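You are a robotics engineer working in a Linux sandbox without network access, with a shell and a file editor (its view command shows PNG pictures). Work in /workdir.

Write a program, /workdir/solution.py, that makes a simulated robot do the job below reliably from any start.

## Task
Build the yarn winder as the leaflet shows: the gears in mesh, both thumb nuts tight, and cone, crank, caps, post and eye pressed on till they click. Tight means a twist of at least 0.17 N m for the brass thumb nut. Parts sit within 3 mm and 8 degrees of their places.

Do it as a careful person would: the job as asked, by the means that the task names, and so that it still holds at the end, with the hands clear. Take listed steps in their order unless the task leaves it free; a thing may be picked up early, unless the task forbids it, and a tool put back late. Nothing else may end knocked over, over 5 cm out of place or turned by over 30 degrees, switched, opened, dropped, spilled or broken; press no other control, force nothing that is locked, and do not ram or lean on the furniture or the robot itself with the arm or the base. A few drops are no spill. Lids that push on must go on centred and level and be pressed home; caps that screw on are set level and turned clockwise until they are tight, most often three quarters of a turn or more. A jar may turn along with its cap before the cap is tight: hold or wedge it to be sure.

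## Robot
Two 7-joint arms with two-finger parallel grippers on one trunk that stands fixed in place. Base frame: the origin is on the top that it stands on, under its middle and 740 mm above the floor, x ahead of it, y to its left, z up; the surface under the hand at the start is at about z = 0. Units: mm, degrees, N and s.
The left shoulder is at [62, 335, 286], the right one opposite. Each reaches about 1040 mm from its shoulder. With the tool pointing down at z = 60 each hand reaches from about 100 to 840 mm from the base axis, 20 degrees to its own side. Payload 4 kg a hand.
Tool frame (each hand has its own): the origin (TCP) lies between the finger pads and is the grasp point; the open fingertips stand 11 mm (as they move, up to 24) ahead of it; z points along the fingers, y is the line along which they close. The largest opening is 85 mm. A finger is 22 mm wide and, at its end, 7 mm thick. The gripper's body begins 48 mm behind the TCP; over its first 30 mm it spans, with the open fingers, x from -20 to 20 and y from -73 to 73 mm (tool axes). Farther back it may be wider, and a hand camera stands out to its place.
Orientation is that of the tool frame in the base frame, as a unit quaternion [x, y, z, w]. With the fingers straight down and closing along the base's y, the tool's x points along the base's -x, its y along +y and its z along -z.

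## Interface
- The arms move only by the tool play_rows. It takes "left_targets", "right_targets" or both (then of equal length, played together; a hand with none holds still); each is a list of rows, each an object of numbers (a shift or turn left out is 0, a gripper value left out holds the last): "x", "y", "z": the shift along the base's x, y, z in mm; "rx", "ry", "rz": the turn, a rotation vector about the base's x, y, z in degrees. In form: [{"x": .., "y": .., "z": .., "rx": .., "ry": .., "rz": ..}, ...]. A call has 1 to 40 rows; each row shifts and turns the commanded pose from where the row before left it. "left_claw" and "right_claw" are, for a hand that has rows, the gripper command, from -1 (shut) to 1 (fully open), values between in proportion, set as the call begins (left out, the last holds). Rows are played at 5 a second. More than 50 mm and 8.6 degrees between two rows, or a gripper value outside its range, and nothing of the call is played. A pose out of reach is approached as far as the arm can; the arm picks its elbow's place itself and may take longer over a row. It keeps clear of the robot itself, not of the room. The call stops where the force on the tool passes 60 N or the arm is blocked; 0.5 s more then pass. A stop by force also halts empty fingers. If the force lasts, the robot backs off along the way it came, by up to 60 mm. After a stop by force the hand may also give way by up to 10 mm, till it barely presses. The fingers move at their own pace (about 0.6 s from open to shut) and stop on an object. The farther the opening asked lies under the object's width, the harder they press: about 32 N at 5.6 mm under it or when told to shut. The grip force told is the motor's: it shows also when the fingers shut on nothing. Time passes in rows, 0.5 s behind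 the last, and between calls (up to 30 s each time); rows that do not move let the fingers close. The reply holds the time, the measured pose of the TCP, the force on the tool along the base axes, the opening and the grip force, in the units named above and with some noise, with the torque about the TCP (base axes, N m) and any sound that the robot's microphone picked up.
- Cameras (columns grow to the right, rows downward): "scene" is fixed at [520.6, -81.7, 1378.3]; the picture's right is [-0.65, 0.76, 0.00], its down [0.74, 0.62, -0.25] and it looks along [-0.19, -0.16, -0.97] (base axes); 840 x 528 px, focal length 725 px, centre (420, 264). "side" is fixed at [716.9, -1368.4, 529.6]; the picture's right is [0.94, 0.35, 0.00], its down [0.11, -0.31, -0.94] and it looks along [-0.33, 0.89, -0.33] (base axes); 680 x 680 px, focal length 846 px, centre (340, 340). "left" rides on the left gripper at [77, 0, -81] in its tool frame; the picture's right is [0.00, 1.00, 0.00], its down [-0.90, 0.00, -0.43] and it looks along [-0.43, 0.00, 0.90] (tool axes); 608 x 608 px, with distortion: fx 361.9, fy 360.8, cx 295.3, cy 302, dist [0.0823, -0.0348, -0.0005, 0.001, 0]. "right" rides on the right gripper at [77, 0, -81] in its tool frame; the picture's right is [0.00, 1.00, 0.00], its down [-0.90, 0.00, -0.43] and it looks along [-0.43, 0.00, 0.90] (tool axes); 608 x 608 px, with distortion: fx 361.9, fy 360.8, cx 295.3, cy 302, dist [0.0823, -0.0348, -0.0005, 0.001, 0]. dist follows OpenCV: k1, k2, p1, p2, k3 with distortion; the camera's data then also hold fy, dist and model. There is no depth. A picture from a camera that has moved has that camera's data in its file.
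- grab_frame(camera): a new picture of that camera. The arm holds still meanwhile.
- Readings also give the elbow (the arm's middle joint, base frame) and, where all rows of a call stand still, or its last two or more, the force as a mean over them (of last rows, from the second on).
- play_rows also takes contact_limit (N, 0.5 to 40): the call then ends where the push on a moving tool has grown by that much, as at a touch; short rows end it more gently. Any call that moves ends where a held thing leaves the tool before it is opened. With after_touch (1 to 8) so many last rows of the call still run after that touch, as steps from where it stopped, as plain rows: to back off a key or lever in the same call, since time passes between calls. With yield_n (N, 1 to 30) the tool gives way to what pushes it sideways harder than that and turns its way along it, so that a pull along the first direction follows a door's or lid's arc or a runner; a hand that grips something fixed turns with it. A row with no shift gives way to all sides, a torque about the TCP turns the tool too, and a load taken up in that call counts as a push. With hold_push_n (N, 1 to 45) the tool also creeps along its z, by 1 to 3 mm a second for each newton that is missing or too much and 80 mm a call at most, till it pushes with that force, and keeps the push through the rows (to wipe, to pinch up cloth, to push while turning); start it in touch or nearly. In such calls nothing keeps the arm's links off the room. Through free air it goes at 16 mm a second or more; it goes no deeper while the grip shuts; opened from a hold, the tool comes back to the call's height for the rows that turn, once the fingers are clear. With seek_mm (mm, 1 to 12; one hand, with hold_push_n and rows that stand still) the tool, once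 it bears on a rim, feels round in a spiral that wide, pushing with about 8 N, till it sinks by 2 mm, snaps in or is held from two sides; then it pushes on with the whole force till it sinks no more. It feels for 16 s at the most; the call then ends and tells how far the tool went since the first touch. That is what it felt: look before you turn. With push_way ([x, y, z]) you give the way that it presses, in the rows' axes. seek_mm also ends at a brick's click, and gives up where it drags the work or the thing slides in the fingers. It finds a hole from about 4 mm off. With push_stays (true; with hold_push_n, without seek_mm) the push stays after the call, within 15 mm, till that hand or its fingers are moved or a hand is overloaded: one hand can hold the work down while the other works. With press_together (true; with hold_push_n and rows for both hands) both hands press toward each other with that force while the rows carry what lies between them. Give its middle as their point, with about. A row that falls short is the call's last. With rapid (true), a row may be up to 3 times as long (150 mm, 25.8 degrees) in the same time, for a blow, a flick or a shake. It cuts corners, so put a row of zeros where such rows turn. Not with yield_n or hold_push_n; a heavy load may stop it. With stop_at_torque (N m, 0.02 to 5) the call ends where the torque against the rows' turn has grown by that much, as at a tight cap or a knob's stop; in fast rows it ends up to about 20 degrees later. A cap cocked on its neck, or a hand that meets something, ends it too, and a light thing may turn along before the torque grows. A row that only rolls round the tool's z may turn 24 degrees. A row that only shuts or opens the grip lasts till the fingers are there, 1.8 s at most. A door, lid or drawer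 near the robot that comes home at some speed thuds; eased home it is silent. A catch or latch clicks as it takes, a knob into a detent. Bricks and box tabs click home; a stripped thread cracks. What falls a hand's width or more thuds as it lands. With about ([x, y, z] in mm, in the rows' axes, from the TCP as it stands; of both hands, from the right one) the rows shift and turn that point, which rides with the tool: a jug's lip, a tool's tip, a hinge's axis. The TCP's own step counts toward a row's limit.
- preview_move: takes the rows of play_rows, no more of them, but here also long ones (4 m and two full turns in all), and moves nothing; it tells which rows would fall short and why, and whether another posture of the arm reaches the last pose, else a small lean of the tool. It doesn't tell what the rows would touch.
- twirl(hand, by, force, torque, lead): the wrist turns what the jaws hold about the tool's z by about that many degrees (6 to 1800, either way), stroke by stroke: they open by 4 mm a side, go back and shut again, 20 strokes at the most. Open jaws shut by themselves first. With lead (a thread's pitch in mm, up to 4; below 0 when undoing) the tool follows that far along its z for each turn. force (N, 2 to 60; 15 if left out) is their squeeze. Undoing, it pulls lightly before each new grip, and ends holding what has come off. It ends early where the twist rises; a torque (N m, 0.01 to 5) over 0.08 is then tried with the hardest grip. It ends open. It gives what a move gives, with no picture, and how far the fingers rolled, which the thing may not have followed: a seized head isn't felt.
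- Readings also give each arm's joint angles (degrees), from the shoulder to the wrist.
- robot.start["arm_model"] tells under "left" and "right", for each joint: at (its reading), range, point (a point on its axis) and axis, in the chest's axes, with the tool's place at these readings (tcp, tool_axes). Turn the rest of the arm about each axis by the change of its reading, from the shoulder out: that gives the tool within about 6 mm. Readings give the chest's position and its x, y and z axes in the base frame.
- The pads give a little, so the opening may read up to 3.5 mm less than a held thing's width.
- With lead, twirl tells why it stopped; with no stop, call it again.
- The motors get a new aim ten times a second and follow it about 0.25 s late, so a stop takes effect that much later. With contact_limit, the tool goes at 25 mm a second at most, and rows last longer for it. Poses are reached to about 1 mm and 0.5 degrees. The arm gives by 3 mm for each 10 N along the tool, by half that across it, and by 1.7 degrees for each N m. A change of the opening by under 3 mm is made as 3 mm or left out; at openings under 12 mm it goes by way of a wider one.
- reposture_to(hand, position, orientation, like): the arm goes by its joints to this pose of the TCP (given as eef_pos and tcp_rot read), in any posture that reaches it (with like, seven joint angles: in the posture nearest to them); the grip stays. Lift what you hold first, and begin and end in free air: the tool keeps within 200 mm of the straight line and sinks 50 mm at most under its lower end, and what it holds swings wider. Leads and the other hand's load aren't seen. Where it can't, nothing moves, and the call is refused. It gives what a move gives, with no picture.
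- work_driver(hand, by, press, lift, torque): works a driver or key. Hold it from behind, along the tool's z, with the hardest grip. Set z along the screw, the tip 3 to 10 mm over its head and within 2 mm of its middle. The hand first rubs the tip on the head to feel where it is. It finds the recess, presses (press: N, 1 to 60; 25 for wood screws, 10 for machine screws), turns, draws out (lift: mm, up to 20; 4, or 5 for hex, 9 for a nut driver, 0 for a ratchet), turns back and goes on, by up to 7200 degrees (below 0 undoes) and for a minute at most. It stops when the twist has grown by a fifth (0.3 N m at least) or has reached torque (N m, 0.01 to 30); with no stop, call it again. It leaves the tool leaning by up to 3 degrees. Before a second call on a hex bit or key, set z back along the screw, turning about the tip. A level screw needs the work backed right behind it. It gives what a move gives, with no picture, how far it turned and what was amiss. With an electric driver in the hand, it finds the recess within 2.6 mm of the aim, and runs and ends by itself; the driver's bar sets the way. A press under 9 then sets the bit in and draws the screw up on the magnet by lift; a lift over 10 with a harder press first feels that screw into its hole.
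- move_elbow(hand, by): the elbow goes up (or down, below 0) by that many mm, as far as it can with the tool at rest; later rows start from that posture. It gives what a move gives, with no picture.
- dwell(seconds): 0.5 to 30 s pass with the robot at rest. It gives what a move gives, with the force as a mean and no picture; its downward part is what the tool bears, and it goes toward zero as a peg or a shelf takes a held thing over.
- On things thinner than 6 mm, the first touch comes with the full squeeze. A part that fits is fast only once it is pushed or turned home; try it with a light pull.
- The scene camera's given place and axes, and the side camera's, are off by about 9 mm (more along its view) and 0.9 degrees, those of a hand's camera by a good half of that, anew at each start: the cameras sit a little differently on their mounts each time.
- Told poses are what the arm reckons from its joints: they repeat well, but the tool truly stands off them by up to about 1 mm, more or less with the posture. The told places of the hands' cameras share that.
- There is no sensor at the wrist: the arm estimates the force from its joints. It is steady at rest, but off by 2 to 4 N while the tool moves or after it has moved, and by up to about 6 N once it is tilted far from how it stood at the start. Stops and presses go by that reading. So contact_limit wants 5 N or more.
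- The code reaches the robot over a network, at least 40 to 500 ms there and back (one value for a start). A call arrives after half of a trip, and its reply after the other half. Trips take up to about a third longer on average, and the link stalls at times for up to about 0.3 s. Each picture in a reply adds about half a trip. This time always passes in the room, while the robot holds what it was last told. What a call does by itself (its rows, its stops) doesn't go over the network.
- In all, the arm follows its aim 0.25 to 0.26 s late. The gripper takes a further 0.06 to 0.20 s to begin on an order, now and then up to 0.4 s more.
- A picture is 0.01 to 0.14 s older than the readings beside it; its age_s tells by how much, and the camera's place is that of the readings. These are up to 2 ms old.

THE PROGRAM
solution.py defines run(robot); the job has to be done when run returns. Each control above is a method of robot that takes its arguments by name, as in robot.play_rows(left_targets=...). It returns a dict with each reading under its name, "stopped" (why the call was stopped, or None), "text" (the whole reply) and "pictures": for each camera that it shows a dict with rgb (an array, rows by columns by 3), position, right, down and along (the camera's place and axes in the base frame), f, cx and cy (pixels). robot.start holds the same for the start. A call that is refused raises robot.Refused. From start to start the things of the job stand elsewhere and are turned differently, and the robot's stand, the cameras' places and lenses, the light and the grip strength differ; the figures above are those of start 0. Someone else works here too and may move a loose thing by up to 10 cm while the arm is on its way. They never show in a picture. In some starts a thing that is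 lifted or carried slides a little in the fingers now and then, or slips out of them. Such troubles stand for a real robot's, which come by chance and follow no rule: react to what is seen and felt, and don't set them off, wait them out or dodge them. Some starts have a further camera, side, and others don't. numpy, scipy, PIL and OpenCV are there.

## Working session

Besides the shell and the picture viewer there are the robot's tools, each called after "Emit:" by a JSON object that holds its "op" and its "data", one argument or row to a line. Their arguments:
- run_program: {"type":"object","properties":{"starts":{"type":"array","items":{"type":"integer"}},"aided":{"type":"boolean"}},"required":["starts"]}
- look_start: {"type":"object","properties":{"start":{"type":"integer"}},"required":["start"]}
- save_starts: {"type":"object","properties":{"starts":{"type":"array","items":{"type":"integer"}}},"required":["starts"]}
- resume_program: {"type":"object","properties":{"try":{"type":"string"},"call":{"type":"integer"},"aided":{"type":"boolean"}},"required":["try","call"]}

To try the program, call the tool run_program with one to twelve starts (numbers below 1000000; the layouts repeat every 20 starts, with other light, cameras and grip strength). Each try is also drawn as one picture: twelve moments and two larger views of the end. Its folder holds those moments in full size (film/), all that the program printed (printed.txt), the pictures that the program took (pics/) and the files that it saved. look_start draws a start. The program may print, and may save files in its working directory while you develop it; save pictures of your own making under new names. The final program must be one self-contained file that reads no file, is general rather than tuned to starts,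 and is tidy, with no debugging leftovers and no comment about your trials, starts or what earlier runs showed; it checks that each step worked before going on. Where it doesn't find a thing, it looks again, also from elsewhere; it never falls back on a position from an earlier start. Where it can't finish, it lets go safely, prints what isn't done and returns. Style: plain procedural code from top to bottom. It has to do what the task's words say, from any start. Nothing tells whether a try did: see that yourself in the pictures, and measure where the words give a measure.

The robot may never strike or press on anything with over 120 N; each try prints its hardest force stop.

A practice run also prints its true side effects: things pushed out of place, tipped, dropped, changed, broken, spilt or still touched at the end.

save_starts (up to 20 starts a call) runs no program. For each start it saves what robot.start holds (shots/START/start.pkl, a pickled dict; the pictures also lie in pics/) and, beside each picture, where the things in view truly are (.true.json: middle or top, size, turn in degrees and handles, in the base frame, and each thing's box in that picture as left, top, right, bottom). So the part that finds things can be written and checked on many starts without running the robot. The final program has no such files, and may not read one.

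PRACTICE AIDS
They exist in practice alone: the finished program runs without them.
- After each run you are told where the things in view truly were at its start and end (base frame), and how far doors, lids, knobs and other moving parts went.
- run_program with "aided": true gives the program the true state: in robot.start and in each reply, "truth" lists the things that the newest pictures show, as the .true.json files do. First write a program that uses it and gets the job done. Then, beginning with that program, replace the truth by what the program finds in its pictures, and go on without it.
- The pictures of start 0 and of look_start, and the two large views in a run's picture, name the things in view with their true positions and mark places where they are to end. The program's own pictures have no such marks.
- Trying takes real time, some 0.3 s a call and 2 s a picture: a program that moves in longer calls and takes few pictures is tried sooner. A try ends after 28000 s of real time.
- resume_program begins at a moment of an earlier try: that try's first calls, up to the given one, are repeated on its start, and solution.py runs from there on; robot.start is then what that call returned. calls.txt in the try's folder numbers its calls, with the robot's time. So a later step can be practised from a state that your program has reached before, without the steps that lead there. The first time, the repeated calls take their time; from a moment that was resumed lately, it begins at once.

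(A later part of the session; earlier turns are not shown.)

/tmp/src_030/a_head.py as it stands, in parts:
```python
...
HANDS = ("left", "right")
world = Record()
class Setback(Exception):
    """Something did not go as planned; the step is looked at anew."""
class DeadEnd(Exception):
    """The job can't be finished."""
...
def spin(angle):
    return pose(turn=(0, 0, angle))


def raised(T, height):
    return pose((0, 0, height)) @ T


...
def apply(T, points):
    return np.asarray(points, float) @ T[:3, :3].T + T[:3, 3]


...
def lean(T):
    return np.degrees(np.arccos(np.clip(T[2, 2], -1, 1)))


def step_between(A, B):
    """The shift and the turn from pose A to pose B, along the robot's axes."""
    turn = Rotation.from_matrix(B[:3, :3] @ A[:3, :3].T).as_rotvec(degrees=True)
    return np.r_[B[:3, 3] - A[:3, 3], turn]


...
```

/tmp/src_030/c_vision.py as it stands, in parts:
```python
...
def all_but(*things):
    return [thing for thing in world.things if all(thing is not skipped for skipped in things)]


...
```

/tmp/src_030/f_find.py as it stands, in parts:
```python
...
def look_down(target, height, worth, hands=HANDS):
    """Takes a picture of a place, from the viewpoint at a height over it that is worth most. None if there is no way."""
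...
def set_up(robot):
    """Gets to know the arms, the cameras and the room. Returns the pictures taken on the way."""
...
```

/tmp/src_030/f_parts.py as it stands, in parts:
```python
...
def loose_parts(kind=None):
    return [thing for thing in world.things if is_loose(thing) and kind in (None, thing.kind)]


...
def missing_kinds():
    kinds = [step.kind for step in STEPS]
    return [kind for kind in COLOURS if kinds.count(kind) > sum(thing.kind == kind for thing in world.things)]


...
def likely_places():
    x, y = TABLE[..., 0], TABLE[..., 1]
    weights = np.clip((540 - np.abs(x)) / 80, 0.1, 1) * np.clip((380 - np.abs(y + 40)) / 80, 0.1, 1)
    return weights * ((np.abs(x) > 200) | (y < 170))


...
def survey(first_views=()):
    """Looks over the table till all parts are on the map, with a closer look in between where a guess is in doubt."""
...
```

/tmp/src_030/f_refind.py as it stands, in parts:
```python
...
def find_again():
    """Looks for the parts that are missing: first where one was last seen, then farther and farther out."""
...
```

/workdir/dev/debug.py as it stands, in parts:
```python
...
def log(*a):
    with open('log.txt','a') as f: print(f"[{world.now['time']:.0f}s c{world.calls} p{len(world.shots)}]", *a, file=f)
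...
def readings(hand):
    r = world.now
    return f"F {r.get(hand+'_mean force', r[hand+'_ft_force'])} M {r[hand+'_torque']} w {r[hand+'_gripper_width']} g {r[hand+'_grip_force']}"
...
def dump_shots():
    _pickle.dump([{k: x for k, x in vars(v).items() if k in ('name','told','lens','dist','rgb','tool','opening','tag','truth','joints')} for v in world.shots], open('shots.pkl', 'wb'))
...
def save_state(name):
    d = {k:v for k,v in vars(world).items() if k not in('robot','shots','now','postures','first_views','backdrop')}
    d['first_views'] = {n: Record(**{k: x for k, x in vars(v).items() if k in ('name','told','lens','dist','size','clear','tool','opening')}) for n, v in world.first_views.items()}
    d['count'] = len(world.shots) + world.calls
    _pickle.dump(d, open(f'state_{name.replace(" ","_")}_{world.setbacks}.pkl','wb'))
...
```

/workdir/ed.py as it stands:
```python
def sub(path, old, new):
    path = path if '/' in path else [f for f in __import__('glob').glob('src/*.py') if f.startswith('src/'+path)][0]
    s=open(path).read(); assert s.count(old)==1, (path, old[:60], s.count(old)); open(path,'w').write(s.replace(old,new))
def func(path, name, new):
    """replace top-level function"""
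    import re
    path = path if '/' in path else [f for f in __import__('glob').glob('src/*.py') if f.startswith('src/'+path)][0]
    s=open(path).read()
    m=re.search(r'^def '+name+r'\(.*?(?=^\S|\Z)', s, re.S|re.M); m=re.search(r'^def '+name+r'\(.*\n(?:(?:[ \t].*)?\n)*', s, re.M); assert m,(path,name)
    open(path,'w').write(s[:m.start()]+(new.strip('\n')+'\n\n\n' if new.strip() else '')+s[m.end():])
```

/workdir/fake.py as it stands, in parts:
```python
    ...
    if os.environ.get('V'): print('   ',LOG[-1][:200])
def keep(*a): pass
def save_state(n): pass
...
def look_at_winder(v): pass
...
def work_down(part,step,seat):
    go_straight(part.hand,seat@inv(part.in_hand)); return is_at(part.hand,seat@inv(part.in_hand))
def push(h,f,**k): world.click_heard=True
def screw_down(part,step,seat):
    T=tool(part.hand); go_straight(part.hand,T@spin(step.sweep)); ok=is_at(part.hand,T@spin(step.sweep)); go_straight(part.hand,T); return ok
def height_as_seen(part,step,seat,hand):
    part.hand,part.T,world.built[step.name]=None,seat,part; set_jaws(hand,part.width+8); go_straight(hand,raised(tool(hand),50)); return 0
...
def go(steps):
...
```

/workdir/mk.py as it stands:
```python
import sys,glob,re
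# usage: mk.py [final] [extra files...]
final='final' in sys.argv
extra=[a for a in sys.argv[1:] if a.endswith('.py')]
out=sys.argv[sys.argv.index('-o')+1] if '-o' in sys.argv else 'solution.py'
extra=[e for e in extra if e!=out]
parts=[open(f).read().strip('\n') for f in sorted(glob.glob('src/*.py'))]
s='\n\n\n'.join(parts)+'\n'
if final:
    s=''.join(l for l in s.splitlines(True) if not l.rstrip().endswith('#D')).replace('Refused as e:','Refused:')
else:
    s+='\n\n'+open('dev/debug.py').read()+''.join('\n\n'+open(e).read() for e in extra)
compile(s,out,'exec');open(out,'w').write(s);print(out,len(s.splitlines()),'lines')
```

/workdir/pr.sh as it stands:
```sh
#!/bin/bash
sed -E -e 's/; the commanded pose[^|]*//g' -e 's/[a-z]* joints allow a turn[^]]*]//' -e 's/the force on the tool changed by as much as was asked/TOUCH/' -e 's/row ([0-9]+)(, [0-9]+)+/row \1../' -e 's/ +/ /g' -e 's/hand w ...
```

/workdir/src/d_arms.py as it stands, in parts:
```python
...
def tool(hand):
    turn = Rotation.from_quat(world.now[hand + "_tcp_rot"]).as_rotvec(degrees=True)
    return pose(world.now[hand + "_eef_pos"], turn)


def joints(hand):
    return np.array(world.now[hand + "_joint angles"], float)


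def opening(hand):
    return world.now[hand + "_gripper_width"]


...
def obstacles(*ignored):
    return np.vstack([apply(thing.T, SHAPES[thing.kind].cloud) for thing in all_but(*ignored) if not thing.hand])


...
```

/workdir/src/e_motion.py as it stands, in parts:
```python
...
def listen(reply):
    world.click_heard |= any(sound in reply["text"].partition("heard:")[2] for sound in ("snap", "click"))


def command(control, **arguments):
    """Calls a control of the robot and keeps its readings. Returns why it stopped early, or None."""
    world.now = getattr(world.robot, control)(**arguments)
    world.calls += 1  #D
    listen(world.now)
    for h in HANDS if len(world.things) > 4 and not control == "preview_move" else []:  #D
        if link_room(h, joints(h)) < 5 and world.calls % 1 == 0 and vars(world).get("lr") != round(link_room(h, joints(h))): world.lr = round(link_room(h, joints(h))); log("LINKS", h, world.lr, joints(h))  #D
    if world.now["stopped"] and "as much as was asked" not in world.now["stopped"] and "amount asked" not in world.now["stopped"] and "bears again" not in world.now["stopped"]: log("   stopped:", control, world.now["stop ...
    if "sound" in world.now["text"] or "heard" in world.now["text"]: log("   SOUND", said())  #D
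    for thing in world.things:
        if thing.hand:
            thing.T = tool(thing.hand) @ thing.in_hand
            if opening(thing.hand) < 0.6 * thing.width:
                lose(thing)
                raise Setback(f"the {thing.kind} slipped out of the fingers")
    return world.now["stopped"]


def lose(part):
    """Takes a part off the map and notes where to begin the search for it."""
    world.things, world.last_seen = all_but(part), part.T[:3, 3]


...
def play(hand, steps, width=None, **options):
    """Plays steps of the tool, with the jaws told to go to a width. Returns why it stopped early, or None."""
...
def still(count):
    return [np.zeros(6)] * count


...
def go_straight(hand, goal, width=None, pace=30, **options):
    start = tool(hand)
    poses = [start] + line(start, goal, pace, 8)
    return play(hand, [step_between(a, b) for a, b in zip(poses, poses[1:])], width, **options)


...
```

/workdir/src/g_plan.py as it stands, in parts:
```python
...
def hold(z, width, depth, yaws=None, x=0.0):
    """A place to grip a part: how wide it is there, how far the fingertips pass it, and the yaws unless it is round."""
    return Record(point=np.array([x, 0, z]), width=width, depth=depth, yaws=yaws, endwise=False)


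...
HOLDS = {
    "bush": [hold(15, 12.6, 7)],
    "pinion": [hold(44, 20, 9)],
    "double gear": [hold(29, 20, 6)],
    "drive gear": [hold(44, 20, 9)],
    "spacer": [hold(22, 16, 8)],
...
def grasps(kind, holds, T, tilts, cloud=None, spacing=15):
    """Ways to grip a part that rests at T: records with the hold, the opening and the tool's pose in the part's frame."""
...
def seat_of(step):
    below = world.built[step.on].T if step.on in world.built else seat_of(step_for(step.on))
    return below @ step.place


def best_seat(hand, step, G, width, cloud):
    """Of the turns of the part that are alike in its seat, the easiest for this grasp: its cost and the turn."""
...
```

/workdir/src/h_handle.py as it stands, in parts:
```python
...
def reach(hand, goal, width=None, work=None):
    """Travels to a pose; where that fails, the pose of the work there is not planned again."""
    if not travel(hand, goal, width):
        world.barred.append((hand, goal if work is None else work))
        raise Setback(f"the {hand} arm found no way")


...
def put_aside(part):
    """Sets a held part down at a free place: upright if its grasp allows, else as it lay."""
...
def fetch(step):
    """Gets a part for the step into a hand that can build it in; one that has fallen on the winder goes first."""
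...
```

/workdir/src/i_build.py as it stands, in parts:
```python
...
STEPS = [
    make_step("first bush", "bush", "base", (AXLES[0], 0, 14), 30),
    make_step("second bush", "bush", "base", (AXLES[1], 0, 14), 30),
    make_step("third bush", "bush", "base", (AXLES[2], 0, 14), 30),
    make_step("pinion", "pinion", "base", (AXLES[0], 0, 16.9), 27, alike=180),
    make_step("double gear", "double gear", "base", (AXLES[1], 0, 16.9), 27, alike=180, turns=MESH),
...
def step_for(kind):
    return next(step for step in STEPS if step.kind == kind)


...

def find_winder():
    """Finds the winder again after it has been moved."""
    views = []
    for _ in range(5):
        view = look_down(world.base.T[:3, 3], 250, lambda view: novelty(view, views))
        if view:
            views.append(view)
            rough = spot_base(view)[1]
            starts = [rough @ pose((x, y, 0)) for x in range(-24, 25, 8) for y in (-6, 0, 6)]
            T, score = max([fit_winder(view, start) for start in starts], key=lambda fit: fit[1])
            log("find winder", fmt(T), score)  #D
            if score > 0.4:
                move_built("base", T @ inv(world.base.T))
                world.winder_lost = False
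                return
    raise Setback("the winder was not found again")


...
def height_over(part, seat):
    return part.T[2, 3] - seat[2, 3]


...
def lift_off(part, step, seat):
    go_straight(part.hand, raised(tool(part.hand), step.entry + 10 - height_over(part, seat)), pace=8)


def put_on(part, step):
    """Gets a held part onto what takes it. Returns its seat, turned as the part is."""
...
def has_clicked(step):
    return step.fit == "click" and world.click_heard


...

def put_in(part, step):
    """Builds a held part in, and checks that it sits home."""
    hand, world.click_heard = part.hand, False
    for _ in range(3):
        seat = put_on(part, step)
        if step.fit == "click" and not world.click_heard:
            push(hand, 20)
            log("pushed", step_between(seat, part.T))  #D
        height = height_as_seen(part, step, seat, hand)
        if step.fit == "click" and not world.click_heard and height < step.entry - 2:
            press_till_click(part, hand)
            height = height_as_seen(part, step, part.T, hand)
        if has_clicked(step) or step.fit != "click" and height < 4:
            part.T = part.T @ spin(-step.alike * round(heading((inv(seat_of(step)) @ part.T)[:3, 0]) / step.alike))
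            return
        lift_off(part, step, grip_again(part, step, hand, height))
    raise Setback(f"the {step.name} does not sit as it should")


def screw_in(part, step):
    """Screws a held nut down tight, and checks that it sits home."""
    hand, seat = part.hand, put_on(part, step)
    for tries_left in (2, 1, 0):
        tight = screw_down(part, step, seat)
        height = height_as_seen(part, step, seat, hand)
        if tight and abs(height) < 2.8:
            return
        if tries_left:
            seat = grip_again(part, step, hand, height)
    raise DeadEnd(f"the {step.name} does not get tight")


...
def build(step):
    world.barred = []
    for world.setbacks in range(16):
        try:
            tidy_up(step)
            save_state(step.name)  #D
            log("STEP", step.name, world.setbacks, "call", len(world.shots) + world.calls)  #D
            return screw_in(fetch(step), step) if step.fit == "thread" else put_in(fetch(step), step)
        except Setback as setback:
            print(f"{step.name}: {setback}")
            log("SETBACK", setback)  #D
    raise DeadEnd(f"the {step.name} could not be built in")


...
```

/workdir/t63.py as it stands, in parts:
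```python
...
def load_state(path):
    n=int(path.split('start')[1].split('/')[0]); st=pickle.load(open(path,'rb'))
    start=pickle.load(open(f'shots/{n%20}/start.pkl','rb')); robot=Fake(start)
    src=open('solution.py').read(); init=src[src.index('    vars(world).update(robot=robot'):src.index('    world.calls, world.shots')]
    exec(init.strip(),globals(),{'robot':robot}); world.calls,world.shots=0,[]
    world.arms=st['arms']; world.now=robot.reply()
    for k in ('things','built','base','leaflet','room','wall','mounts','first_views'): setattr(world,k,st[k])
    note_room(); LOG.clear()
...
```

```bash
cd /workdir && python3 - <<'E'
from ed import *
func('i_','screw_down','''def screw_down(part, step, seat, hand):
    """Turns a nut clockwise, stroke by stroke, till it takes the twist asked for. Tells whether it did."""
    home, stops = raised(seat, 1) @ inv(part.in_hand), []
    if not part.hand:
        go_straight(hand, home, contact_limit=10)
    part.hand = None
    for stroke in range(50):
        twist = 0.3 if stroke < 38 else 0.22
        stopped = play(hand, still(1) + [np.r_[0, 0, 0, 0, 0, -step.sweep / 4]] * 4, 0, stop_at_torque=twist)
        stops.append("torque" in (stopped or ""))
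        if stroke % 10 == 0 or stroke > 28 or stopped: log("stroke", stroke, step_between(home, tool(hand)), readings(hand))  #D
        if opening(hand) < 0.6 * part.width:
            return False
        if sum(stops[-6:]) >= (5 if stroke < 28 else 4):
            return True
        back = step_between(tool(hand), home)
        play(hand, still(1) + [back * (1, 1, 1, 1, 1, 0)] + [back * (0, 0, 0, 0, 0, 0.25)] * 4, part.width + 8)
    return False
''')
func('i_','screw_in','''def reach_over_nut(part, step):
    """Brings an open hand over a nut that is on its stud already. Returns the hand and the seat."""
    part.grasp = grasp = grasps(part.kind, HOLDS[part.kind], np.eye(4), [0])[0]
    part.width, part.in_hand = grasp.hold.width, inv(grasp.G)
    (_, turn), hand = min((best_seat(hand, step, grasp.G, part.width, obstacles(part)), hand) for hand in HANDS)
    goal = seat_of(step) @ spin(turn) @ grasp.G
    reach(hand, raised(goal, 45), part.width + 8, goal)
    look_at_winder(photograph(hand))
    return hand, seat_of(step) @ spin(turn)


def screw_in(step):
    """Screws a nut down tight and checks that it sits home. A nut that is on the stud is never lifted."""
    on_stud = [part for part in loose_parts(step.kind)
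               if lean(part.T) < 20 and norm((part.T - seat_of(step))[:3, 3] * (1, 1, 0.5)) < 9]
    part = on_stud[0] if on_stud else fetch(step)
    hand, seat = reach_over_nut(part, step) if on_stud else (part.hand, put_on(part, step))
    if not on_stud and height_over(part, seat) < 2:
        lift_off(part, step, seat)
        put_aside(part)
        lose(part)
        raise Setback(f"the {step.name} did not come to rest on its thread")
    tight = screw_down(part, step, seat, hand)
    if abs(height_as_seen(part, step, seat, hand)) > 2.8 or not tight:
        raise Setback(f"the {step.name} is not tight on the bridge")
''')
sub('i_','''def put_in(part, step):
    """Builds a held part in, and checks that it sits home."""
    hand, world.click_heard = part.hand, False
''','''def put_in(step):
    """Builds a part in, and checks that it sits home."""
    part = fetch(step)
    hand, world.click_heard = part.hand, False
''')
sub('i_','''        find_winder()
    if world.last_seen is not None or not loose_parts(step.kind):
        find_again()
    if not loose_parts(step.kind):
        world.things = all_but(*loose_parts())
        survey()
    if not loose_parts(step.kind):
        raise DeadEnd(f"the {step.kind} was not found")
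''','''        find_winder()
    world.built.pop(step.name, None)
    if world.last_seen is not None or not loose_parts(step.kind):
        find_again()
    if not loose_parts(step.kind):
        world.things = all_but(*loose_parts())
        survey()
    if not loose_parts(step.kind):
        raise DeadEnd(f"the {step.kind} was not found")
''')
sub('i_','''            return screw_in(fetch(step), step) if step.fit == "thread" else put_in(fetch(step), step)
        except Setback as setback:
            print(f"{step.name}: {setback}")
            log("SETBACK", setback)  #D
''','''            return screw_in(step) if step.fit == "thread" else put_in(step)
        except Setback as setback:
            print(f"{step.name}: {setback}")
            log("SETBACK", setback)  #D
            if step.name in world.built and has_clicked(step):
                return
''')
# call log for the arm model
sub('e_','''    world.calls += 1  #D
    listen(world.now)
''','''    world.calls += 1; note_call(control, arguments)  #D
    listen(world.now)
''')
E
cat >> dev/debug.py <<'E'
def note_call(control, arguments):
    with open('moves.pkl','ab') as f: _pickle.dump((control, arguments, {h:(joints(h), tool(h)) for h in HANDS}, world.now['stopped'], world.now['time']), f)
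E
sed -i 's/^def screw_down(part,step,seat):/def screw_down(part,step,seat,hand):/; s/^def keep(\*a): pass/def keep(*a): pass\ndef note_call(*a): pass/; s/go_straight(part.hand,seat@inv(part.in_hand)); return is_at(part.hand,seat@inv(part.in_hand))/G=raised(seat,6*(step.fit=="thread"))@inv(part.in_hand); go_straight(part.hand,G); return is_at(part.hand,G)/' fake.py
cat > dev/probe_arm.py <<'E'
def run(robot):
    views = set_up(robot)
    _pickle.dump(dict(arms=world.arms, wall=world.wall), open('arms.pkl','wb'))
    survey(views); save_state('first_bush')
    log('missing', missing_kinds())
    global photograph
    photograph = lambda name: Record()
    rng = np.random.default_rng(1); wanted = likely_places()
    _play = play
    def short_play(hand, steps, width=None, **o):
        for i in range(0, len(steps), 4):
            s = _play(hand, steps[i:i+4], width, **o)
            if s: return s
    globals()['play'] = short_play
    for i in range(12):
        target = apply(world.room, (rng.uniform(-420, 420), rng.uniform(-330, 250), 6))
        v = look_down(target, rng.choice([110, 160, 250]), lambda view: rng.uniform(0.5, 1))
        log('view', target.round(), v is not None, joints('left'), joints('right'))
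    dump_shots()
E
python3 mk.py; cat > t65.py <<'E'
exec(open("t63.py").read().split("if __name__=='__main__':\n    load_state")[0])
for a in sys.argv[1:]:
    p=a if a.endswith('pkl') else f'runs/{a}/state_first_bush_0.pkl'
    load_state(p); print(a,missing_kinds(),go([s for s in STEPS if s.name not in world.built and s.kind not in missing_kinds() and not (s.on!='base' and step_for(s.on).kind in missing_kinds())]),flush=True)
E
OMP_NUM_THREADS=1 timeout 500 python3 t65.py 030_start114 & OMP_NUM_THREADS=1 timeout 500 python3 t65.py 030_start117 030_start118; wait
```

```text
solution.py 2480 lines
030_start117 [] OK cpu 149 t 480 prev-short 57 repost 2 detours {'double gear': 1, 'platter': 1, 'cone': 2, 'crank': 1, 'eye': 1} 
030_start114 [] OK cpu 154 t 453 prev-short 6 repost 2 detours {'bush': 1, 'double gear': 1, 'drive gear': 1, 'nut': 1, 'cone': 1, 'green cap': 1, 'crank': 1, 'end cap': 1, 'eye': 1} {'second bush:the grip on the bush failed': 1}
030_start118 ['crank'] OK cpu 70 t 353 prev-short 0 repost 1 detours {'bush': 1, 'cone': 1, 'eye': 1} 
```

```bash
cd /workdir && python3 mk.py dev/probe_arm.py
```

```text
solution.py 2501 lines
```

Emit:
{"op": "run_program", "data": {
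  "starts": [117,118,19,3]
}}

```text
start 117: the program ran to its end; ended at 414 s after 204 calls; force stops 0; side effects: none; picture: runs/031_start117/film.png
truly, at the start (base frame, mm): brass bush middle [276.0, 225.0, 14.0], turned 136.0 degrees; brass bush middle [165.0, 243.0, 14.0], turned 151.0 degrees; brass bush middle [132.0, 164.0, 14.0], turned 136.0 degrees; blue pinion middle [86.0, 55.0, 33.0], turned -72.0 degrees; white double gear middle [185.0, 340.0, 19.0], turned -46.0 degrees; green drive gear middle [211.0, -143.0, 33.0], turned -19.0 degrees; black spacer middle [264.0, -293.0, 16.0], turned -12.0 degrees; black spacer middle [367.0, -152.0, 16.0], turned -59.0 degrees; grey bridge plate middle [330.0, 37.0, 16.0], turned -90.0 degrees; white crank grip middle [316.0, -87.0, 12.0], turned -127.0 degrees; blue platter middle [276.0, 382.0, 14.0], turned -16.0 degrees; brass thumb nut middle [368.0, -250.0, 7.0], turned 1.0 degrees; brass thumb nut middle [190.0, -253.0, 7.0], turned -91.0 degrees; purple crank middle [123.0, -24.0, 12.0], turned 165.0 degrees; black end cap middle [239.0, -231.0, 7.0], turned -84.0 degrees; white yarn cone middle [-32.0, 208.0, 17.0], turned 30.0 degrees
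truly, at the end (base frame, mm): brass bush middle [276.0, 225.0, 14.0], turned 136.0 degrees; brass bush middle [165.0, 243.0, 14.0], turned 151.0 degrees; brass bush middle [132.0, 164.0, 14.0], turned 136.0 degrees; blue pinion middle [86.0, 55.0, 33.0], turned -72.0 degrees; white double gear middle [185.0, 340.0, 19.0], turned -46.0 degrees; green drive gear middle [211.0, -143.0, 33.0], turned -19.0 degrees; black spacer middle [264.0, -293.0, 16.0], turned -12.0 degrees; black spacer middle [367.0, -152.0, 16.0], turned -59.0 degrees; grey bridge plate middle [330.0, 37.0, 16.0], turned -90.0 degrees; white crank grip middle [316.0, -87.0, 12.0], turned -127.0 degrees; blue platter middle [276.0, 382.0, 14.0], turned -16.0 degrees; brass thumb nut middle [368.0, -250.0, 7.0], turned 1.0 degrees; brass thumb nut middle [190.0, -253.0, 7.0], turned -91.0 degrees; purple crank middle [123.0, -24.0, 12.0], turned 165.0 degrees; black end cap middle [239.0, -231.0, 7.0], turned -84.0 degrees; white yarn cone middle [-32.0, 208.0, 17.0], turned 30.0 degrees

start 118: the program ran to its end; ended at 351 s after 192 calls; force stops 0; side effects: none; picture: runs/031_start118/film.png
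truly, at the start (base frame, mm): brass bush middle [316.0, -194.0, 14.0], turned -21.0 degrees; brass bush middle [89.0, -45.0, 14.0], turned 162.0 degrees; brass bush middle [447.0, -274.0, 14.0], turned -67.0 degrees; blue pinion middle [271.0, 108.0, 33.0], turned -109.0 degrees; white double gear middle [51.0, 166.0, 19.0], turned -162.0 degrees; green drive gear middle [546.0, -371.0, 33.0], turned 127.0 degrees; black spacer middle [218.0, -92.0, 16.0], turned -150.0 degrees; black spacer middle [420.0, -221.0, 16.0], turned 6.0 degrees; grey bridge plate middle [419.0, -23.0, 16.0], turned -45.0 degrees; white crank grip middle [649.0, -328.0, 12.0], turned -93.0 degrees; blue platter middle [153.0, 24.0, 14.0], turned -23.0 degrees; brass thumb nut middle [519.0, -172.0, 7.0], turned -135.0 degrees; brass thumb nut middle [375.0, -295.0, 7.0], turned 105.0 degrees; purple crank middle [722.0, -159.0, 12.0], turned -154.0 degrees; black end cap middle [417.0, -76.0, 7.0], turned -31.0 degrees; white yarn cone middle [105.0, -123.0, 17.0], turned -158.0 degrees
truly, at the end (base frame, mm): brass bush middle [316.0, -194.0, 14.0], turned -21.0 degrees; brass bush middle [89.0, -45.0, 14.0], turned 162.0 degrees; brass bush middle [447.0, -274.0, 14.0], turned -67.0 degrees; blue pinion middle [271.0, 108.0, 33.0], turned -109.0 degrees; white double gear middle [51.0, 166.0, 19.0], turned -162.0 degrees; green drive gear middle [546.0, -371.0, 33.0], turned 127.0 degrees; black spacer middle [218.0, -92.0, 16.0], turned -150.0 degrees; black spacer middle [420.0, -221.0, 16.0], turned 6.0 degrees; grey bridge plate middle [419.0, -23.0, 16.0], turned -45.0 degrees; white crank grip middle [649.0, -328.0, 12.0], turned -93.0 degrees; blue platter middle [153.0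, 24.0, 14.0], turned -23.0 degrees; brass thumb nut middle [519.0, -172.0, 7.0], turned -135.0 degrees; brass thumb nut middle [375.0, -295.0, 7.0], turned 105.0 degrees; purple crank middle [722.0, -159.0, 12.0], turned -154.0 degrees; black end cap middle [417.0, -76.0, 7.0], turned -31.0 degrees; white yarn cone middle [105.0, -123.0, 17.0], turned -158.0 degrees

start 19: the program ran to its end; ended at 560 s after 289 calls; force stops 0; side effects: none; picture: runs/031_start19/film.png
truly, at the start (base frame, mm): brass bush middle [336.0, -209.0, 14.0], turned 163.0 degrees; brass bush middle [262.0, -278.0, 14.0], turned 108.0 degrees; brass bush middle [671.0, -330.0, 14.0], turned -56.0 degrees; blue pinion middle [436.0, -134.0, 33.0], turned -48.0 degrees; white double gear middle [297.0, 3.0, 19.0], turned 60.0 degrees; green drive gear middle [491.0, -475.0, 33.0], turned -60.0 degrees; black spacer middle [638.0, -507.0, 16.0], turned -88.0 degrees; black spacer middle [676.0, -552.0, 16.0], turned 178.0 degrees; grey bridge plate middle [561.0, -235.0, 16.0], turned -45.0 degrees; white crank grip middle [592.0, -617.0, 12.0], turned 13.0 degrees; blue platter middle [173.0, -325.0, 14.0], turned 53.0 degrees; brass thumb nut middle [662.0, -388.0, 7.0], turned -44.0 degrees; brass thumb nut middle [426.0, -422.0, 7.0], turned -76.0 degrees; purple crank middle [697.0, -670.0, 12.0], turned 134.0 degrees; black end cap middle [736.0, -394.0, 7.0], turned -133.0 degrees; white yarn cone middle [232.0, -110.0, 17.0], turned -64.0 degrees
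truly, at the end (base frame, mm): brass bush middle [336.0, -209.0, 14.0], turned 163.0 degrees; brass bush middle [262.0, -278.0, 14.0], turned 108.0 degrees; brass bush middle [671.0, -330.0, 14.0], turned -56.0 degrees; blue pinion middle [436.0, -134.0, 33.0], turned -48.0 degrees; white double gear middle [297.0, 3.0, 19.0], turned 60.0 degrees; green drive gear middle [491.0, -475.0, 33.0], turned -60.0 degrees; black spacer middle [638.0, -507.0, 16.0], turned -88.0 degrees; black spacer middle [676.0, -552.0, 16.0], turned 178.0 degrees; grey bridge plate middle [561.0, -235.0, 16.0], turned -45.0 degrees; white crank grip middle [592.0, -617.0, 12.0], turned 13.0 degrees; blue platter middle [173.0, -325.0, 14.0], turned 53.0 degrees; brass thumb nut middle [662.0, -388.0, 7.0], turned -44.0 degrees; brass thumb nut middle [426.0, -422.0, 7.0], turned -76.0 degrees; purple crank middle [697.0, -670.0, 12.0], turned 134.0 degrees; black end cap middle [736.0, -394.0, 7.0], turned -133.0 degrees; white yarn cone middle [232.0, -110.0, 17.0], turned -64.0 degrees

start 3: the program ran to its end; ended at 250 s after 104 calls; force stops 0; side effects: none; picture: runs/031_start3/film.png
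truly, at the start (base frame, mm): brass bush middle [447.0, 6.0, 14.0], turned 105.0 degrees; brass bush middle [332.0, 182.0, 14.0], turned 28.0 degrees; brass bush middle [222.0, 84.0, 14.0], turned -12.0 degrees; blue pinion middle [464.0, 102.0, 33.0], turned 129.0 degrees; white double gear middle [157.0, 109.0, 19.0], turned 161.0 degrees; green drive gear middle [346.0, -354.0, 33.0], turned -4.0 degrees; black spacer middle [175.0, -10.0, 16.0], turned -176.0 degrees; black spacer middle [339.0, -452.0, 16.0], turned -48.0 degrees; grey bridge plate middle [486.0, -115.0, 16.0], turned -90.0 degrees; white crank grip middle [202.0, -174.0, 12.0], turned -114.0 degrees; blue platter middle [410.0, 222.0, 14.0], turned -130.0 degrees; brass thumb nut middle [501.0, -447.0, 7.0], turned -179.0 degrees; brass thumb nut middle [437.0, -289.0, 7.0], turned 140.0 degrees; purple crank middle [600.0, -381.0, 12.0], turned -45.0 degrees; black end cap middle [431.0, -447.0, 7.0], turned 44.0 degrees; white yarn cone middle [575.0, 181.0, 17.0], turned -178.0 degrees
truly, at the end (base frame, mm): brass bush middle [447.0, 6.0, 14.0], turned 105.0 degrees; brass bush middle [332.0, 182.0, 14.0], turned 28.0 degrees; brass bush middle [222.0, 84.0, 14.0], turned -12.0 degrees; blue pinion middle [464.0, 102.0, 33.0], turned 129.0 degrees; white double gear middle [157.0, 109.0, 19.0], turned 161.0 degrees; green drive gear middle [346.0, -354.0, 33.0], turned -4.0 degrees; black spacer middle [175.0, -10.0, 16.0], turned -176.0 degrees; black spacer middle [339.0, -452.0, 16.0], turned -48.0 degrees; grey bridge plate middle [486.0, -115.0, 16.0], turned -90.0 degrees; white crank grip middle [202.0, -174.0, 12.0], turned -114.0 degrees; blue platter middle [410.0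, 222.0, 14.0], turned -130.0 degrees; brass thumb nut middle [501.0, -447.0, 7.0], turned -179.0 degrees; brass thumb nut middle [437.0, -289.0, 7.0], turned 140.0 degrees; purple crank middle [600.0, -381.0, 12.0], turned -45.0 degrees; black end cap middle [431.0, -447.0, 7.0], turned 44.0 degrees; white yarn cone middle [575.0, 181.0, 17.0], turned -178.0 degrees
```

```bash
cd /workdir; for n in 117 118 19 3; do echo == $n; W=170 ./pr.sh 031_start$n | grep -v "found \|calib\|fit base\|leaflet\|posture [lr].*\] \[.*XX" | grep -v "] posture" | head -60; done
```

```text
== 117
[0s c0 p0] base spotted 0.98545706 (220.0,32.0,0.0) yaw -90.0 lean 0.0
[7s c2 p0] LINKS left -23 [ -1.9 32. 41.5 78.2 -21.1 77.6 -136.6]
[38s c8 p3] LINKS left -20 [ -1.9 32. 41.5 78.2 -21.1 77.6 -136.6]
[104s c18 p7] search 0 ['bush', 'nut', 'eye', 'spacer', 'end cap', 'cone', 'post'] [ 345. -304. 6.] [('end cap', 0.39), ('bush', 0.33), ('nut', 0.22)]
[115s c20 p8] search 1 ['bush', 'eye', 'spacer', 'cone', 'post'] [ 22. 422. 6.] [('bush', 0.33), ('spacer', 0.29), ('bush', 0.22)]
[122s c22 p9] search 2 ['bush', 'eye', 'spacer', 'cone', 'post'] [271. 221. 6.] [('bush', 0.33), ('bush', 0.32), ('spacer', 0.29)]
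[135s c26 p10] search 3 ['eye', 'spacer', 'cone', 'post'] [ -5. -353. 6.] [('spacer', 0.35), ('spacer', 0.34), ('cone', 0.28)]
[142s c28 p11] search 4 ['eye', 'spacer', 'cone', 'post'] [ 370. -155. 6.] [('spacer', 0.35), ('spacer', 0.34), ('cone', 0.28)]
[149s c30 p12] search 5 ['eye', 'cone', 'post'] [422. 445. 6.] [('cone', 0.28), ('cone', 0.13), ('eye', 0.12)]
[159s c32 p13] search 6 ['eye', 'cone', 'post'] [-54. 197. 6.] [('cone', 0.28), ('post', 0.13), ('eye', 0.12)]
[166s c34 p14] search 7 ['eye', 'post'] [-54. -3. 6.] [('post', 0.15), ('post', 0.13), ('eye', 0.12)]
[173s c36 p15] search 8 ['eye', 'post'] [ -5. -153. 6.] [('eye', 0.19), ('eye', 0.19), ('eye', 0.15)]
[184s c38 p16] search 9 ['post'] [ 70. -329. 6.] [('post', 0.15), ('post', 0.13)]
[194s c40 p17] search 10 ['post'] [347. 296. 6.] [('post', 0.15), ('post', 0.13)]
[200s c42 p18] search 11 ['post'] [ 72. 321. 6.] [('post', 0.2), ('post', 0.19), ('post', 0.1)]
[206s c44 p19] search 12 ['post'] [347. 296. 6.] [('post', 0.2), ('post', 0.19), ('post', 0.1)]
[206s c45 p19] preview: right row 4 (row 4: joint 6 at its end (1 is at the shoulder); short by 10.0 mm and 0.0 degrees; another posture of the arm reaches the last pose)
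[206s c46 p19] preview: right row 4 (row 4: joint 6 at its end (1 is at the shoulder); short by 10.0 mm and 0.0 degrees; another posture of the arm reaches the last pose)
[217s c48 p19] reposture right [-51. 15. 27. 77. -7. 89. 7.] [-72. 15. -3. 76. 1. 89. -1.]
[228s c51 p20] search 13 ['post'] [-4. -3. 6.] [('post', 0.21), ('post', 0.19), ('post', 0.15)]
[228s c51 p20] missing []
[257s c70 p20] view [442. 35. 6.] True [-33.3 28.6 76.6 82.7 -27.5 90. 28.3] [ 37.3 38.6 -39.8 109. 66.2 52.4 -117.6]
[284s c88 p20] view [349. 189. 6.] True [ 54.8 33.7 30. 108.5 -6.5 59. 37.5] [-106.1 19.9 -37.3 80.3 11.9 83.5 -11. ]
[293s c95 p20] view [262. 285. 6.] True [ 58.1 -15.4 33.6 127.2 8.9 66. 150.5] [-106.1 19.9 -37.3 80.3 11.8 83.5 -10.9]
[300s c101 p20] preview: left row 4 (row 4: joint 6, 7 at its end (1 is at the shoulder); short by 11.0 mm and 1.0 degrees; another posture of the arm reaches the last po
[300s c102 p20] preview: left row 4 (row 4: joint 6, 7 at its end (1 is at the shoulder); short by 11.0 mm and 1.0 degrees; another posture of the arm reaches the last po
[322s c119 p20] view [110. 358. 6.] True [ 83.1 30.4 43. 102.1 -3.3 97.7 -155.1] [-106. 19.9 -37.3 80.3 11.8 83.5 -10.9]
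[331s c126 p20] view [423. -36. 6.] True [ 46.1 31. 3.5 73.9 -1.7 75.2 -12.9] [-106. 19.9 -37.2 80.3 11.8 83.5 -10.9]
[340s c133 p20] view [333. 161. 6.] True [ 23.7 -18.4 19. 134.2 -13.3 52.3 -117.8] [-106. 19.9 -37.2 80.3 11.8 83.5 -10.9]
[356s c144 p20] view [242. -81. 6.] True [ 29.6 31.9 23.2 116.9 -57.6 71.1 151.6] [-106. 19.9 -37.2 80.3 11.8 83.5 -10.9]
[366s c151 p20] view [-28. 289. 6.] True [ 4.6 -52.3 122.2 123.4 35.9 81.9 147.5] [-106. 19.9 -37.1 80.3 11.8 83.5 -10.9]
[374s c157 p20] view [-62. 409. 6.] True [ 78.4 -51.7 105.8 127.4 35.7 92.8 145.1] [-106. 19.9 -37.1 80.3 11.8 83.5 -10.9]
[384s c163 p20] view [169. 27. 6.] True [ 83.5 20.1 23.1 126.2 -13.5 35.7 99.3] [-105.9 19.9 -37.1 80.3 11.7 83.5 -10.8]
[392s c169 p20] view [304. 232. 6.] True [71.6 28.7 52.2 92.2 -9.8 85.5 42.4] [-105.9 19.8 -37. 80.3 11.7 83.5 -10.8]
[414s c184 p20] elbow left [ -5. 75. 88. 121. -32. 80. -93.] 97 to [ -8. 61. 74. 121. -22. 71. -110.] 137
[414s c184 p20] view [-14. 465. 6.] True [ -8.5 60.9 73.6 120.8 -22.5 70.9 -109.9] [-105.9 19.8 -37. 80.3 11.7 83.5 -10.8]
== 118
[0s c0 p0] base spotted 0.9770617 (340.0,-88.0,0.0) yaw -45.0 lean 0.0
[68s c30 p3] elbow left [ 25. 39. -20. 63. -11. 88. 110.] 140 to [ 33. 38. -4. 63. -20. 90. 116.] 175
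[130s c51 p7] search 0 ['bush', 'drive gear', 'green cap', 'eye', 'crank', 'double gear', 'grip', 'post'] [ 457. -466. 6.] []
[141s c57 p8] search 1 ['bush', 'green cap', 'crank', 'double gear', 'post'] [159. 224. 6.] []
[167s c64 p9] search 2 ['bush', 'crank'] [-89. -22. 6.] []
[177s c66 p10] search 3 ['bush', 'crank'] [ 741. -184. 6.] [('bush', 0.23), ('bush', 0.13)]
[185s c68 p11] search 4 ['bush'] [ 87. -58. 6.] [('bush', 0.23), ('bush', 0.13)]
[185s c68 p11] missing []
[197s c76 p11] view [499. 54. 6.] True [68. -3.9 44.8 86.7 2.9 96.3 -2.7] [ 76.9 33.2 41. 117.3 -53.5 18.3 33.5]
[221s c94 p11] view [50. 56. 6.] True [100.9 11.3 10.3 139.1 -3.4 29.8 2.3] [-32.7 30.4 80. 82.7 -30. 91.3 30.4]
[224s c97 p11] view [130. 157. 6.] True [ 88.4 15.7 14.9 122.9 1.6 61.3 15.8] [-32.7 30.4 80. 82.7 -30. 91.3 30.3]
[244s c110 p11] view [ 361. -454. 6.] True [ 71. -22.3 19.5 75.5 16.3 111.6 -24.3] [ 83.9 85.1 123.5 101.7 -35.6 97.9 -52.5]
[260s c121 p11] view [ 499. -238. 6.] True [ 70.9 -22.3 19.4 75.5 16.3 111.6 -24.3] [ 6.1 43.7 30.5 78.7 -36.1 85.3 151.5]
[268s c126 p11] view [ 327. -256. 6.] True [ 70.9 -22.3 19.4 75.5 16.2 111.6 -24.3] [ 72.5 29.3 57.4 93.7 -10.6 84.5 46.7]
[278s c132 p11] view [ 439. -169. 6.] True [ 70.9 -22.3 19.4 75.5 16.2 111.6 -24.3] [ 46.3 48.7 74.1 99.9 -56.5 90.9 -18.2]
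[285s c137 p11] view [ 388. -614. 6.] True [ 70.9 -22.3 19.4 75.5 16.2 111.6 -24.3] [ 5.7 47.5 57. 98.2 -22.2 60. 85.5]
[296s c144 p11] view [325. -32. 6.] True [ 70.8 -22.3 19.4 75.5 16.2 111.6 -24.3] [100.4 44.5 95.9 98.6 -44. 87.9 -30. ]
[309s c153 p11] view [ 94. -207. 6.] True [ 70.8 -22.3 19.4 75.5 16.2 111.6 -24.3] [121.3 -52.3 109. 121.3 16.9 75.4 121.1]
[328s c166 p11] reposture right [ 57. 21. 64. 78. -19. 92. 19.] [12. 15. -3. 76. 1. 89. -1.]
[343s c175 p11] view [255. 106. 6.] True [ 70.7 -22.3 19.4 75.5 16.2 111.5 -24.2] [ 4. 52.7 -39.4 60.2 -10.1 95.3 114.9]
[350s c181 p11] view [61. 62. 6.] True [ 49.9 -13.4 -79.7 123.1 12.7 64.2 -104.9] [ 4. 52.7 -39.4 60.2 -10.1 95.3 114.9]
== 19
[0s c0 p0] base spotted 0.97502464 (456.0,-312.0,0.0) yaw -45.0 lean 0.0
[7s c2 p0] LINKS left -8 [ 27.9 42. -17.4 48.6 11.6 90.7 139.1]
[24s c7 p3] preview: right row 6 (row 6: joint 6 at its end (1 is at the shoulder); short by 6.0 mm and 1.0 degrees; another posture of the arm reaches the last pose)
[24s c8 p3] preview: right row 6 (row 6: joint 6 at its end (1 is at the shoulder); short by 6.0 mm and 1.0 degrees; another posture of the arm reaches the last pose)
[40s c13 p3] elbow left [ 30. 38. -17. 54. 9. 87. 129.] 110 to [ 30. 38. -17. 54. 9. 87. 129.] 110
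[43s c15 p3] elbow left [ 33. 40. -14. 52. 4. 83. 106.] 125 to [ 33. 39. -14. 52. 4. 83. 106.] 125
[46s c17 p3] elbow left [ 37. 40. -12. 51. -2. 78. 84.] 139 to [ 37. 40. -12. 51. -2. 78. 85.] 139
[123s c49 p6] LINKS left 3 [ 88.9 -21.8 19.3 75.1 15.3 111.6 -22.7]
[125s c50 p6] elbow left [ 89. -22. 19. 75. 15. 112. -23.] 73 to [ 69. -19. 12. 75. 9. 110. -13.] 123
[127s c52 p6] elbow left [ 69. -20. 12. 75. 9. 110. -13.] 122 to [ 69. -20. 12. 75. 9. 110. -13.] 122
[150s c58 p7] search 0 ['platter', 'green cap', 'crank', 'spacer', 'end cap', 'double gear', 'cone', 'grip', 'post'] [ 105. -218. 6.] [('grip', 0.38), ('end cap', 0.14), 
[169s c60 p8] search 1 ['green cap', 'crank', 'spacer', 'end cap', 'grip', 'post'] [ 830. -448. 6.] [('grip', 0.38), ('end cap', 0.14), ('end cap', 0.13)]
[180s c62 p9] search 2 ['green cap', 'post'] [353. 100. 6.] []
[187s c64 p10] search 3 ['post'] [ 565. -784. 6.] [('post', 0.13)]
[192s c66 p11] search 4 ['post'] [ 70. -360. 6.] [('post', 0.13)]
[197s c69 p11] elbow left [ 75. -20. 5. 75. 4. 110. -6.] 108 to [ 75. -20. 5. 75. 4. 110. -6.] 108
[205s c74 p11] preview: right row 3.. (row 3: joint 6, 7 at its end (1 is at the shoulder); short by 6.0 mm and 0.0 degrees; another posture of the arm reaches the last p
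[205s c75 p11] preview: right row 3.. (row 3: joint 6, 7 at its end (1 is at the shoulder); short by 6.0 mm and 0.0 degrees; another posture of the arm reaches the last p
[219s c79 p12] search 5 ['post'] [ 52. -307. 6.] [('post', 0.13)]
[229s c81 p13] search 6 ['post'] [ 813. -536. 6.] [('post', 0.13)]
[238s c83 p14] search 7 ['post'] [ 265. -589. 6.] [('post', 0.13)]
[243s c86 p14] elbow left [ 72. -20. 6. 76. 5. 110. -7.] 112 to [ 72. -20. 6. 76. 5. 110. -7.] 112
[245s c88 p14] elbow left [ 66. -20. 11. 75. 8. 109. -12.] 129 to [ 66. -20. 11. 75. 8. 109. -12.] 129
[247s c90 p14] elbow left [ 66. -20. 11. 75. 8. 109. -12.] 129 to [ 66. -20. 11. 75. 8. 109. -12.] 129
[251s c92 p15] search 8 ['post'] [ 52. -342. 6.] [('post', 0.13)]
[256s c95 p15] elbow left [ 74. -20. 4. 76. 4. 109. -5.] 109 to [ 74. -20. 4. 76. 3. 109. -5.] 109
[263s c99 p16] search 9 ['post'] [423. 65. 6.] [('post', 0.13)]
[273s c101 p17] search 10 ['post'] [423. -6. 6.] [('post', 0.16), ('post', 0.12)]
[279s c103 p18] search 11 ['post'] [17. 11. 6.] [('post', 0.13), ('post', 0.13), ('post', 0.11)]
[287s c105 p19] search 12 ['post'] [441. -24. 6.] [('post', 0.13), ('post', 0.13), ('post', 0.11)]
[298s c107 p20] search 13 ['post'] [ 52. -342. 6.] [('post', 0.12), ('post', 0.1)]
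[306s c109 p21] search 14 ['post'] [ 583. -837. 6.] [('post', 0.12), ('post', 0.1)]
[311s c111 p22] search 15 ['post'] [1007. -447. 6.] [('post', 0.12), ('post', 0.1)]
[315s c114 p22] elbow left [ 72. -20. 6. 76. 5. 109. -6.] 113 to [ 72. -20. 6. 76. 5. 109. -6.] 114
[318s c116 p22] elbow left [ 67. -19. 12. 75. 8. 109. -12.] 127 to [ 67. -19. 12. 75. 8. 109. -12.] 126
[320s c118 p22] elbow left [ 67. -19. 12. 75. 8. 109. -12.] 126 to [ 67. -19. 12. 75. 8. 109. -12.] 126
[336s c122 p22] reposture right [17. 15. 24. 77. -6. 90. 6.] [-2. 15. -3. 76. 1. 89. -1.]
[346s c125 p23] search 16 ['post'] [ 35. -324. 6.] [('post', 0.12), ('post', 0.1)]
[372s c143 p24] search 17 ['post'] [-19. 11. 6.] [('post', 0.12), ('post', 0.1)]
[383s c150 p24] elbow left [101. -14. 8. 99. 2. 95. 73.] 95 to [101. -14. 8. 99. 2. 95. 73.] 95
[385s c152 p24] elbow left [ 94. -14. 9. 99. 2. 96. 58.] 103 to [ 94. -14. 9. 99. 2. 96. 58.] 102
[388s c154 p24] elbow left [ 89. -15. 12. 98. 3. 96. 43.] 107 to [ 89. -14. 12. 98. 3. 96. 43.] 108
[390s c156 p24] elbow left [ 82. -15. 13. 98. 3. 97. 29.] 116 to [ 82. -15. 13. 98. 3. 97. 29.] 117
[392s c158 p24] elbow left [ 75. -15. 14. 97. 4. 98. 15.] 127 to [ 75. -15. 14. 97. 4. 98. 15.] 126
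[395s c160 p24] elbow left [ 70. -15. 17. 96. 4. 98. -0.] 133 to [ 70. -15. 17. 96. 4. 98. 0.] 133
[398s c163 p24] preview: right row 36.. (row 36: joint 7 at its end (1 is at the shoulder); short by 0.0 mm and 7.0 degrees; another posture of the arm reaches the last p
[398s c164 p24] preview: right row 37.. (row 37: joint 1 at its end (1 is at the shoulder); short by 0.0 mm and 13.0 degrees; another posture of the arm reaches the last 
[398s c165 p24] preview: right row 36.. (row 36: joint 7 at its end (1 is at the shoulder); short by 6.0 mm and 5.0 degrees; another posture of the arm reaches the last p
[398s c166 p24] preview: right row 36.. (row 36: joint 7 at its end (1 is at the shoulder); short by 7.0 mm and 2.0 degrees; another posture of the arm reaches the last p
[412s c169 p25] search 18 ['post'] [ 70. -324. 6.] [('post', 0.12), ('post', 0.1)]
[430s c176 p26] search 19 ['post'] [299. 224. 6.] [('post', 0.12), ('post', 0.1)]
[430s c176 p26] missing []
[440s c182 p26] view [ 640. -157. 6.] True [80.4 -1.8 0.4 85.9 0.2 95.9 -0.3] [ -0.3 31.9 -14.2 111.7 -2.9 13.5 22.5]
[452s c190 p26] view [ 401. -427. 6.] True [80.4 -1.8 0.3 85.9 0.2 95.9 -0.3] [ 21.8 30.6 48.3 117. -31.7 46. -104.7]
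[471s c202 p26] view [215. 18. 6.] True [80.3 -1.8 0.3 85.9 0.2 95.9 -0.3] [ 4.6 41.3 -47.2 109.4 6.8 46.8 99.7]
[482s c210 p26] view [ 347. -276. 6.] True [ 83. -18.1 1.4 74.6 1.1 108.6 -1.1] [ 18.7 17.4 -30.7 102.4 22.1 79.1 33. ]
[497s c219 p26] view [ 484. -468. 6.] True [ 83. -18.2 1.4 74.6 1.1 108.6 -1.1] [ 18.3 40.4 22.5 82.7 7.7 71.6 -122.3]
[502s c222 p26] view [ 350. -517. 6.] True [ 82.9 -18.2 1.4 74.6 1.1 108.6 -1. ] [-15.2 16.5 18.8 117.3 -7.2 47.5 -81.8]
[512s c228 p26] view [396. 97. 6.] True [ 82.9 -18.2 1.3 74.6 1.1 108.6 -1. ] [ 27.8 17.3 -6.4 99.5 -18.1 53.3 -114.4]
[521s c234 p26] view [572. -92. 6.] True [ 82.9 -18.2 1.4 74.6 1.1 108.6 -1. ] [ 30. 14.2 -13.8 106.4 29.1 44.9 -61.2]
== 3
[0s c0 p0] base spotted 0.97929233 (388.0,-112.0,0.0) yaw -90.0 lean 0.0
[107s c18 p7] search 0 ['bush', 'nut', 'pinion', 'platter', 'drive gear', 'crank', 'spacer', 'end cap', 'double gear', 'cone', 'post'] [470. 247. 6.] [('spacer', 0.38), (
[126s c20 p8] search 1 ['nut', 'drive gear', 'crank', 'spacer', 'end cap'] [ 471. -478. 6.] [('spacer', 0.38), ('drive gear', 0.27), ('end cap', 0.27)]
[126s c20 p8] missing []
[140s c25 p8] view [ 592. -113. 6.] True [ 30.8 38. -24. 123.8 133.7 35.1 -143.3] [-37.6 -6.3 0.8 128.6 -23.9 40.2 54.2]
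[148s c30 p8] view [497. 40. 6.] True [ 14.4 43.9 -36.9 88.7 29.5 57.6 -89.6] [-37.6 -6.3 0.8 128.6 -23.9 40.2 54.2]
[158s c36 p8] view [ 129. -494. 6.] True [ 14.4 43.9 -36.9 88.7 29.5 57.6 -89.6] [-62.4 19.4 15.1 132.7 -12.2 49. -2.6]
[189s c55 p8] view [284. 96. 6.] True [-94.8 17.6 -20.9 80.6 6.3 82.6 -6. ] [ -1.5 63.2 -55.8 69.9 6.1 81.5 107.3]
[196s c60 p8] view [613. 148. 6.] True [-94.8 17.6 -20.8 80.6 6.3 82.6 -5.9] [ 34.4 46.7 -43.5 59.2 48.9 78.1 106.4]
[204s c65 p8] view [366. 129. 6.] True [-94.8 17.6 -20.8 80.6 6.3 82.6 -5.9] [ 0.5 37. -52.4 84.6 5.2 64. 73.4]
[213s c71 p8] view [547. 32. 6.] True [-94.8 17.6 -20.8 80.6 6.3 82.6 -5.9] [ 30.8 45.5 -14.4 65.8 11.1 69.8 -15. ]
[222s c77 p8] view [589. -19. 6.] True [-94.7 17.6 -20.8 80.6 6.3 82.6 -5.9] [ 25.9 44.4 -32.1 77.6 45.9 66.6 80. ]
[230s c83 p8] view [ 114. -311. 6.] True [-94.7 17.6 -20.8 80.7 6.3 82.6 -5.9] [ 27.3 -2.1 -25.7 122.5 1.6 79.7 6.8]
[240s c89 p8] view [407. -53. 6.] True [-94.7 17.6 -20.7 80.6 6.3 82.6 -5.9] [ 34. 22.8 -6. 87.5 2.7 69.7 -100.7]
[244s c92 p8] view [ 367. -224. 6.] True [-94.7 17.6 -20.7 80.6 6.3 82.6 -5.9] [ 17.8 7.6 -1. 108.4 0. 64.1 -78.9]
[250s c96 p8] view [ 90. -314. 6.] True [-94.7 17.6 -20.7 80.7 6.3 82.6 -5.9] [ 10. -5. 2.6 125.1 -2.1 79.6 -6.3]
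```

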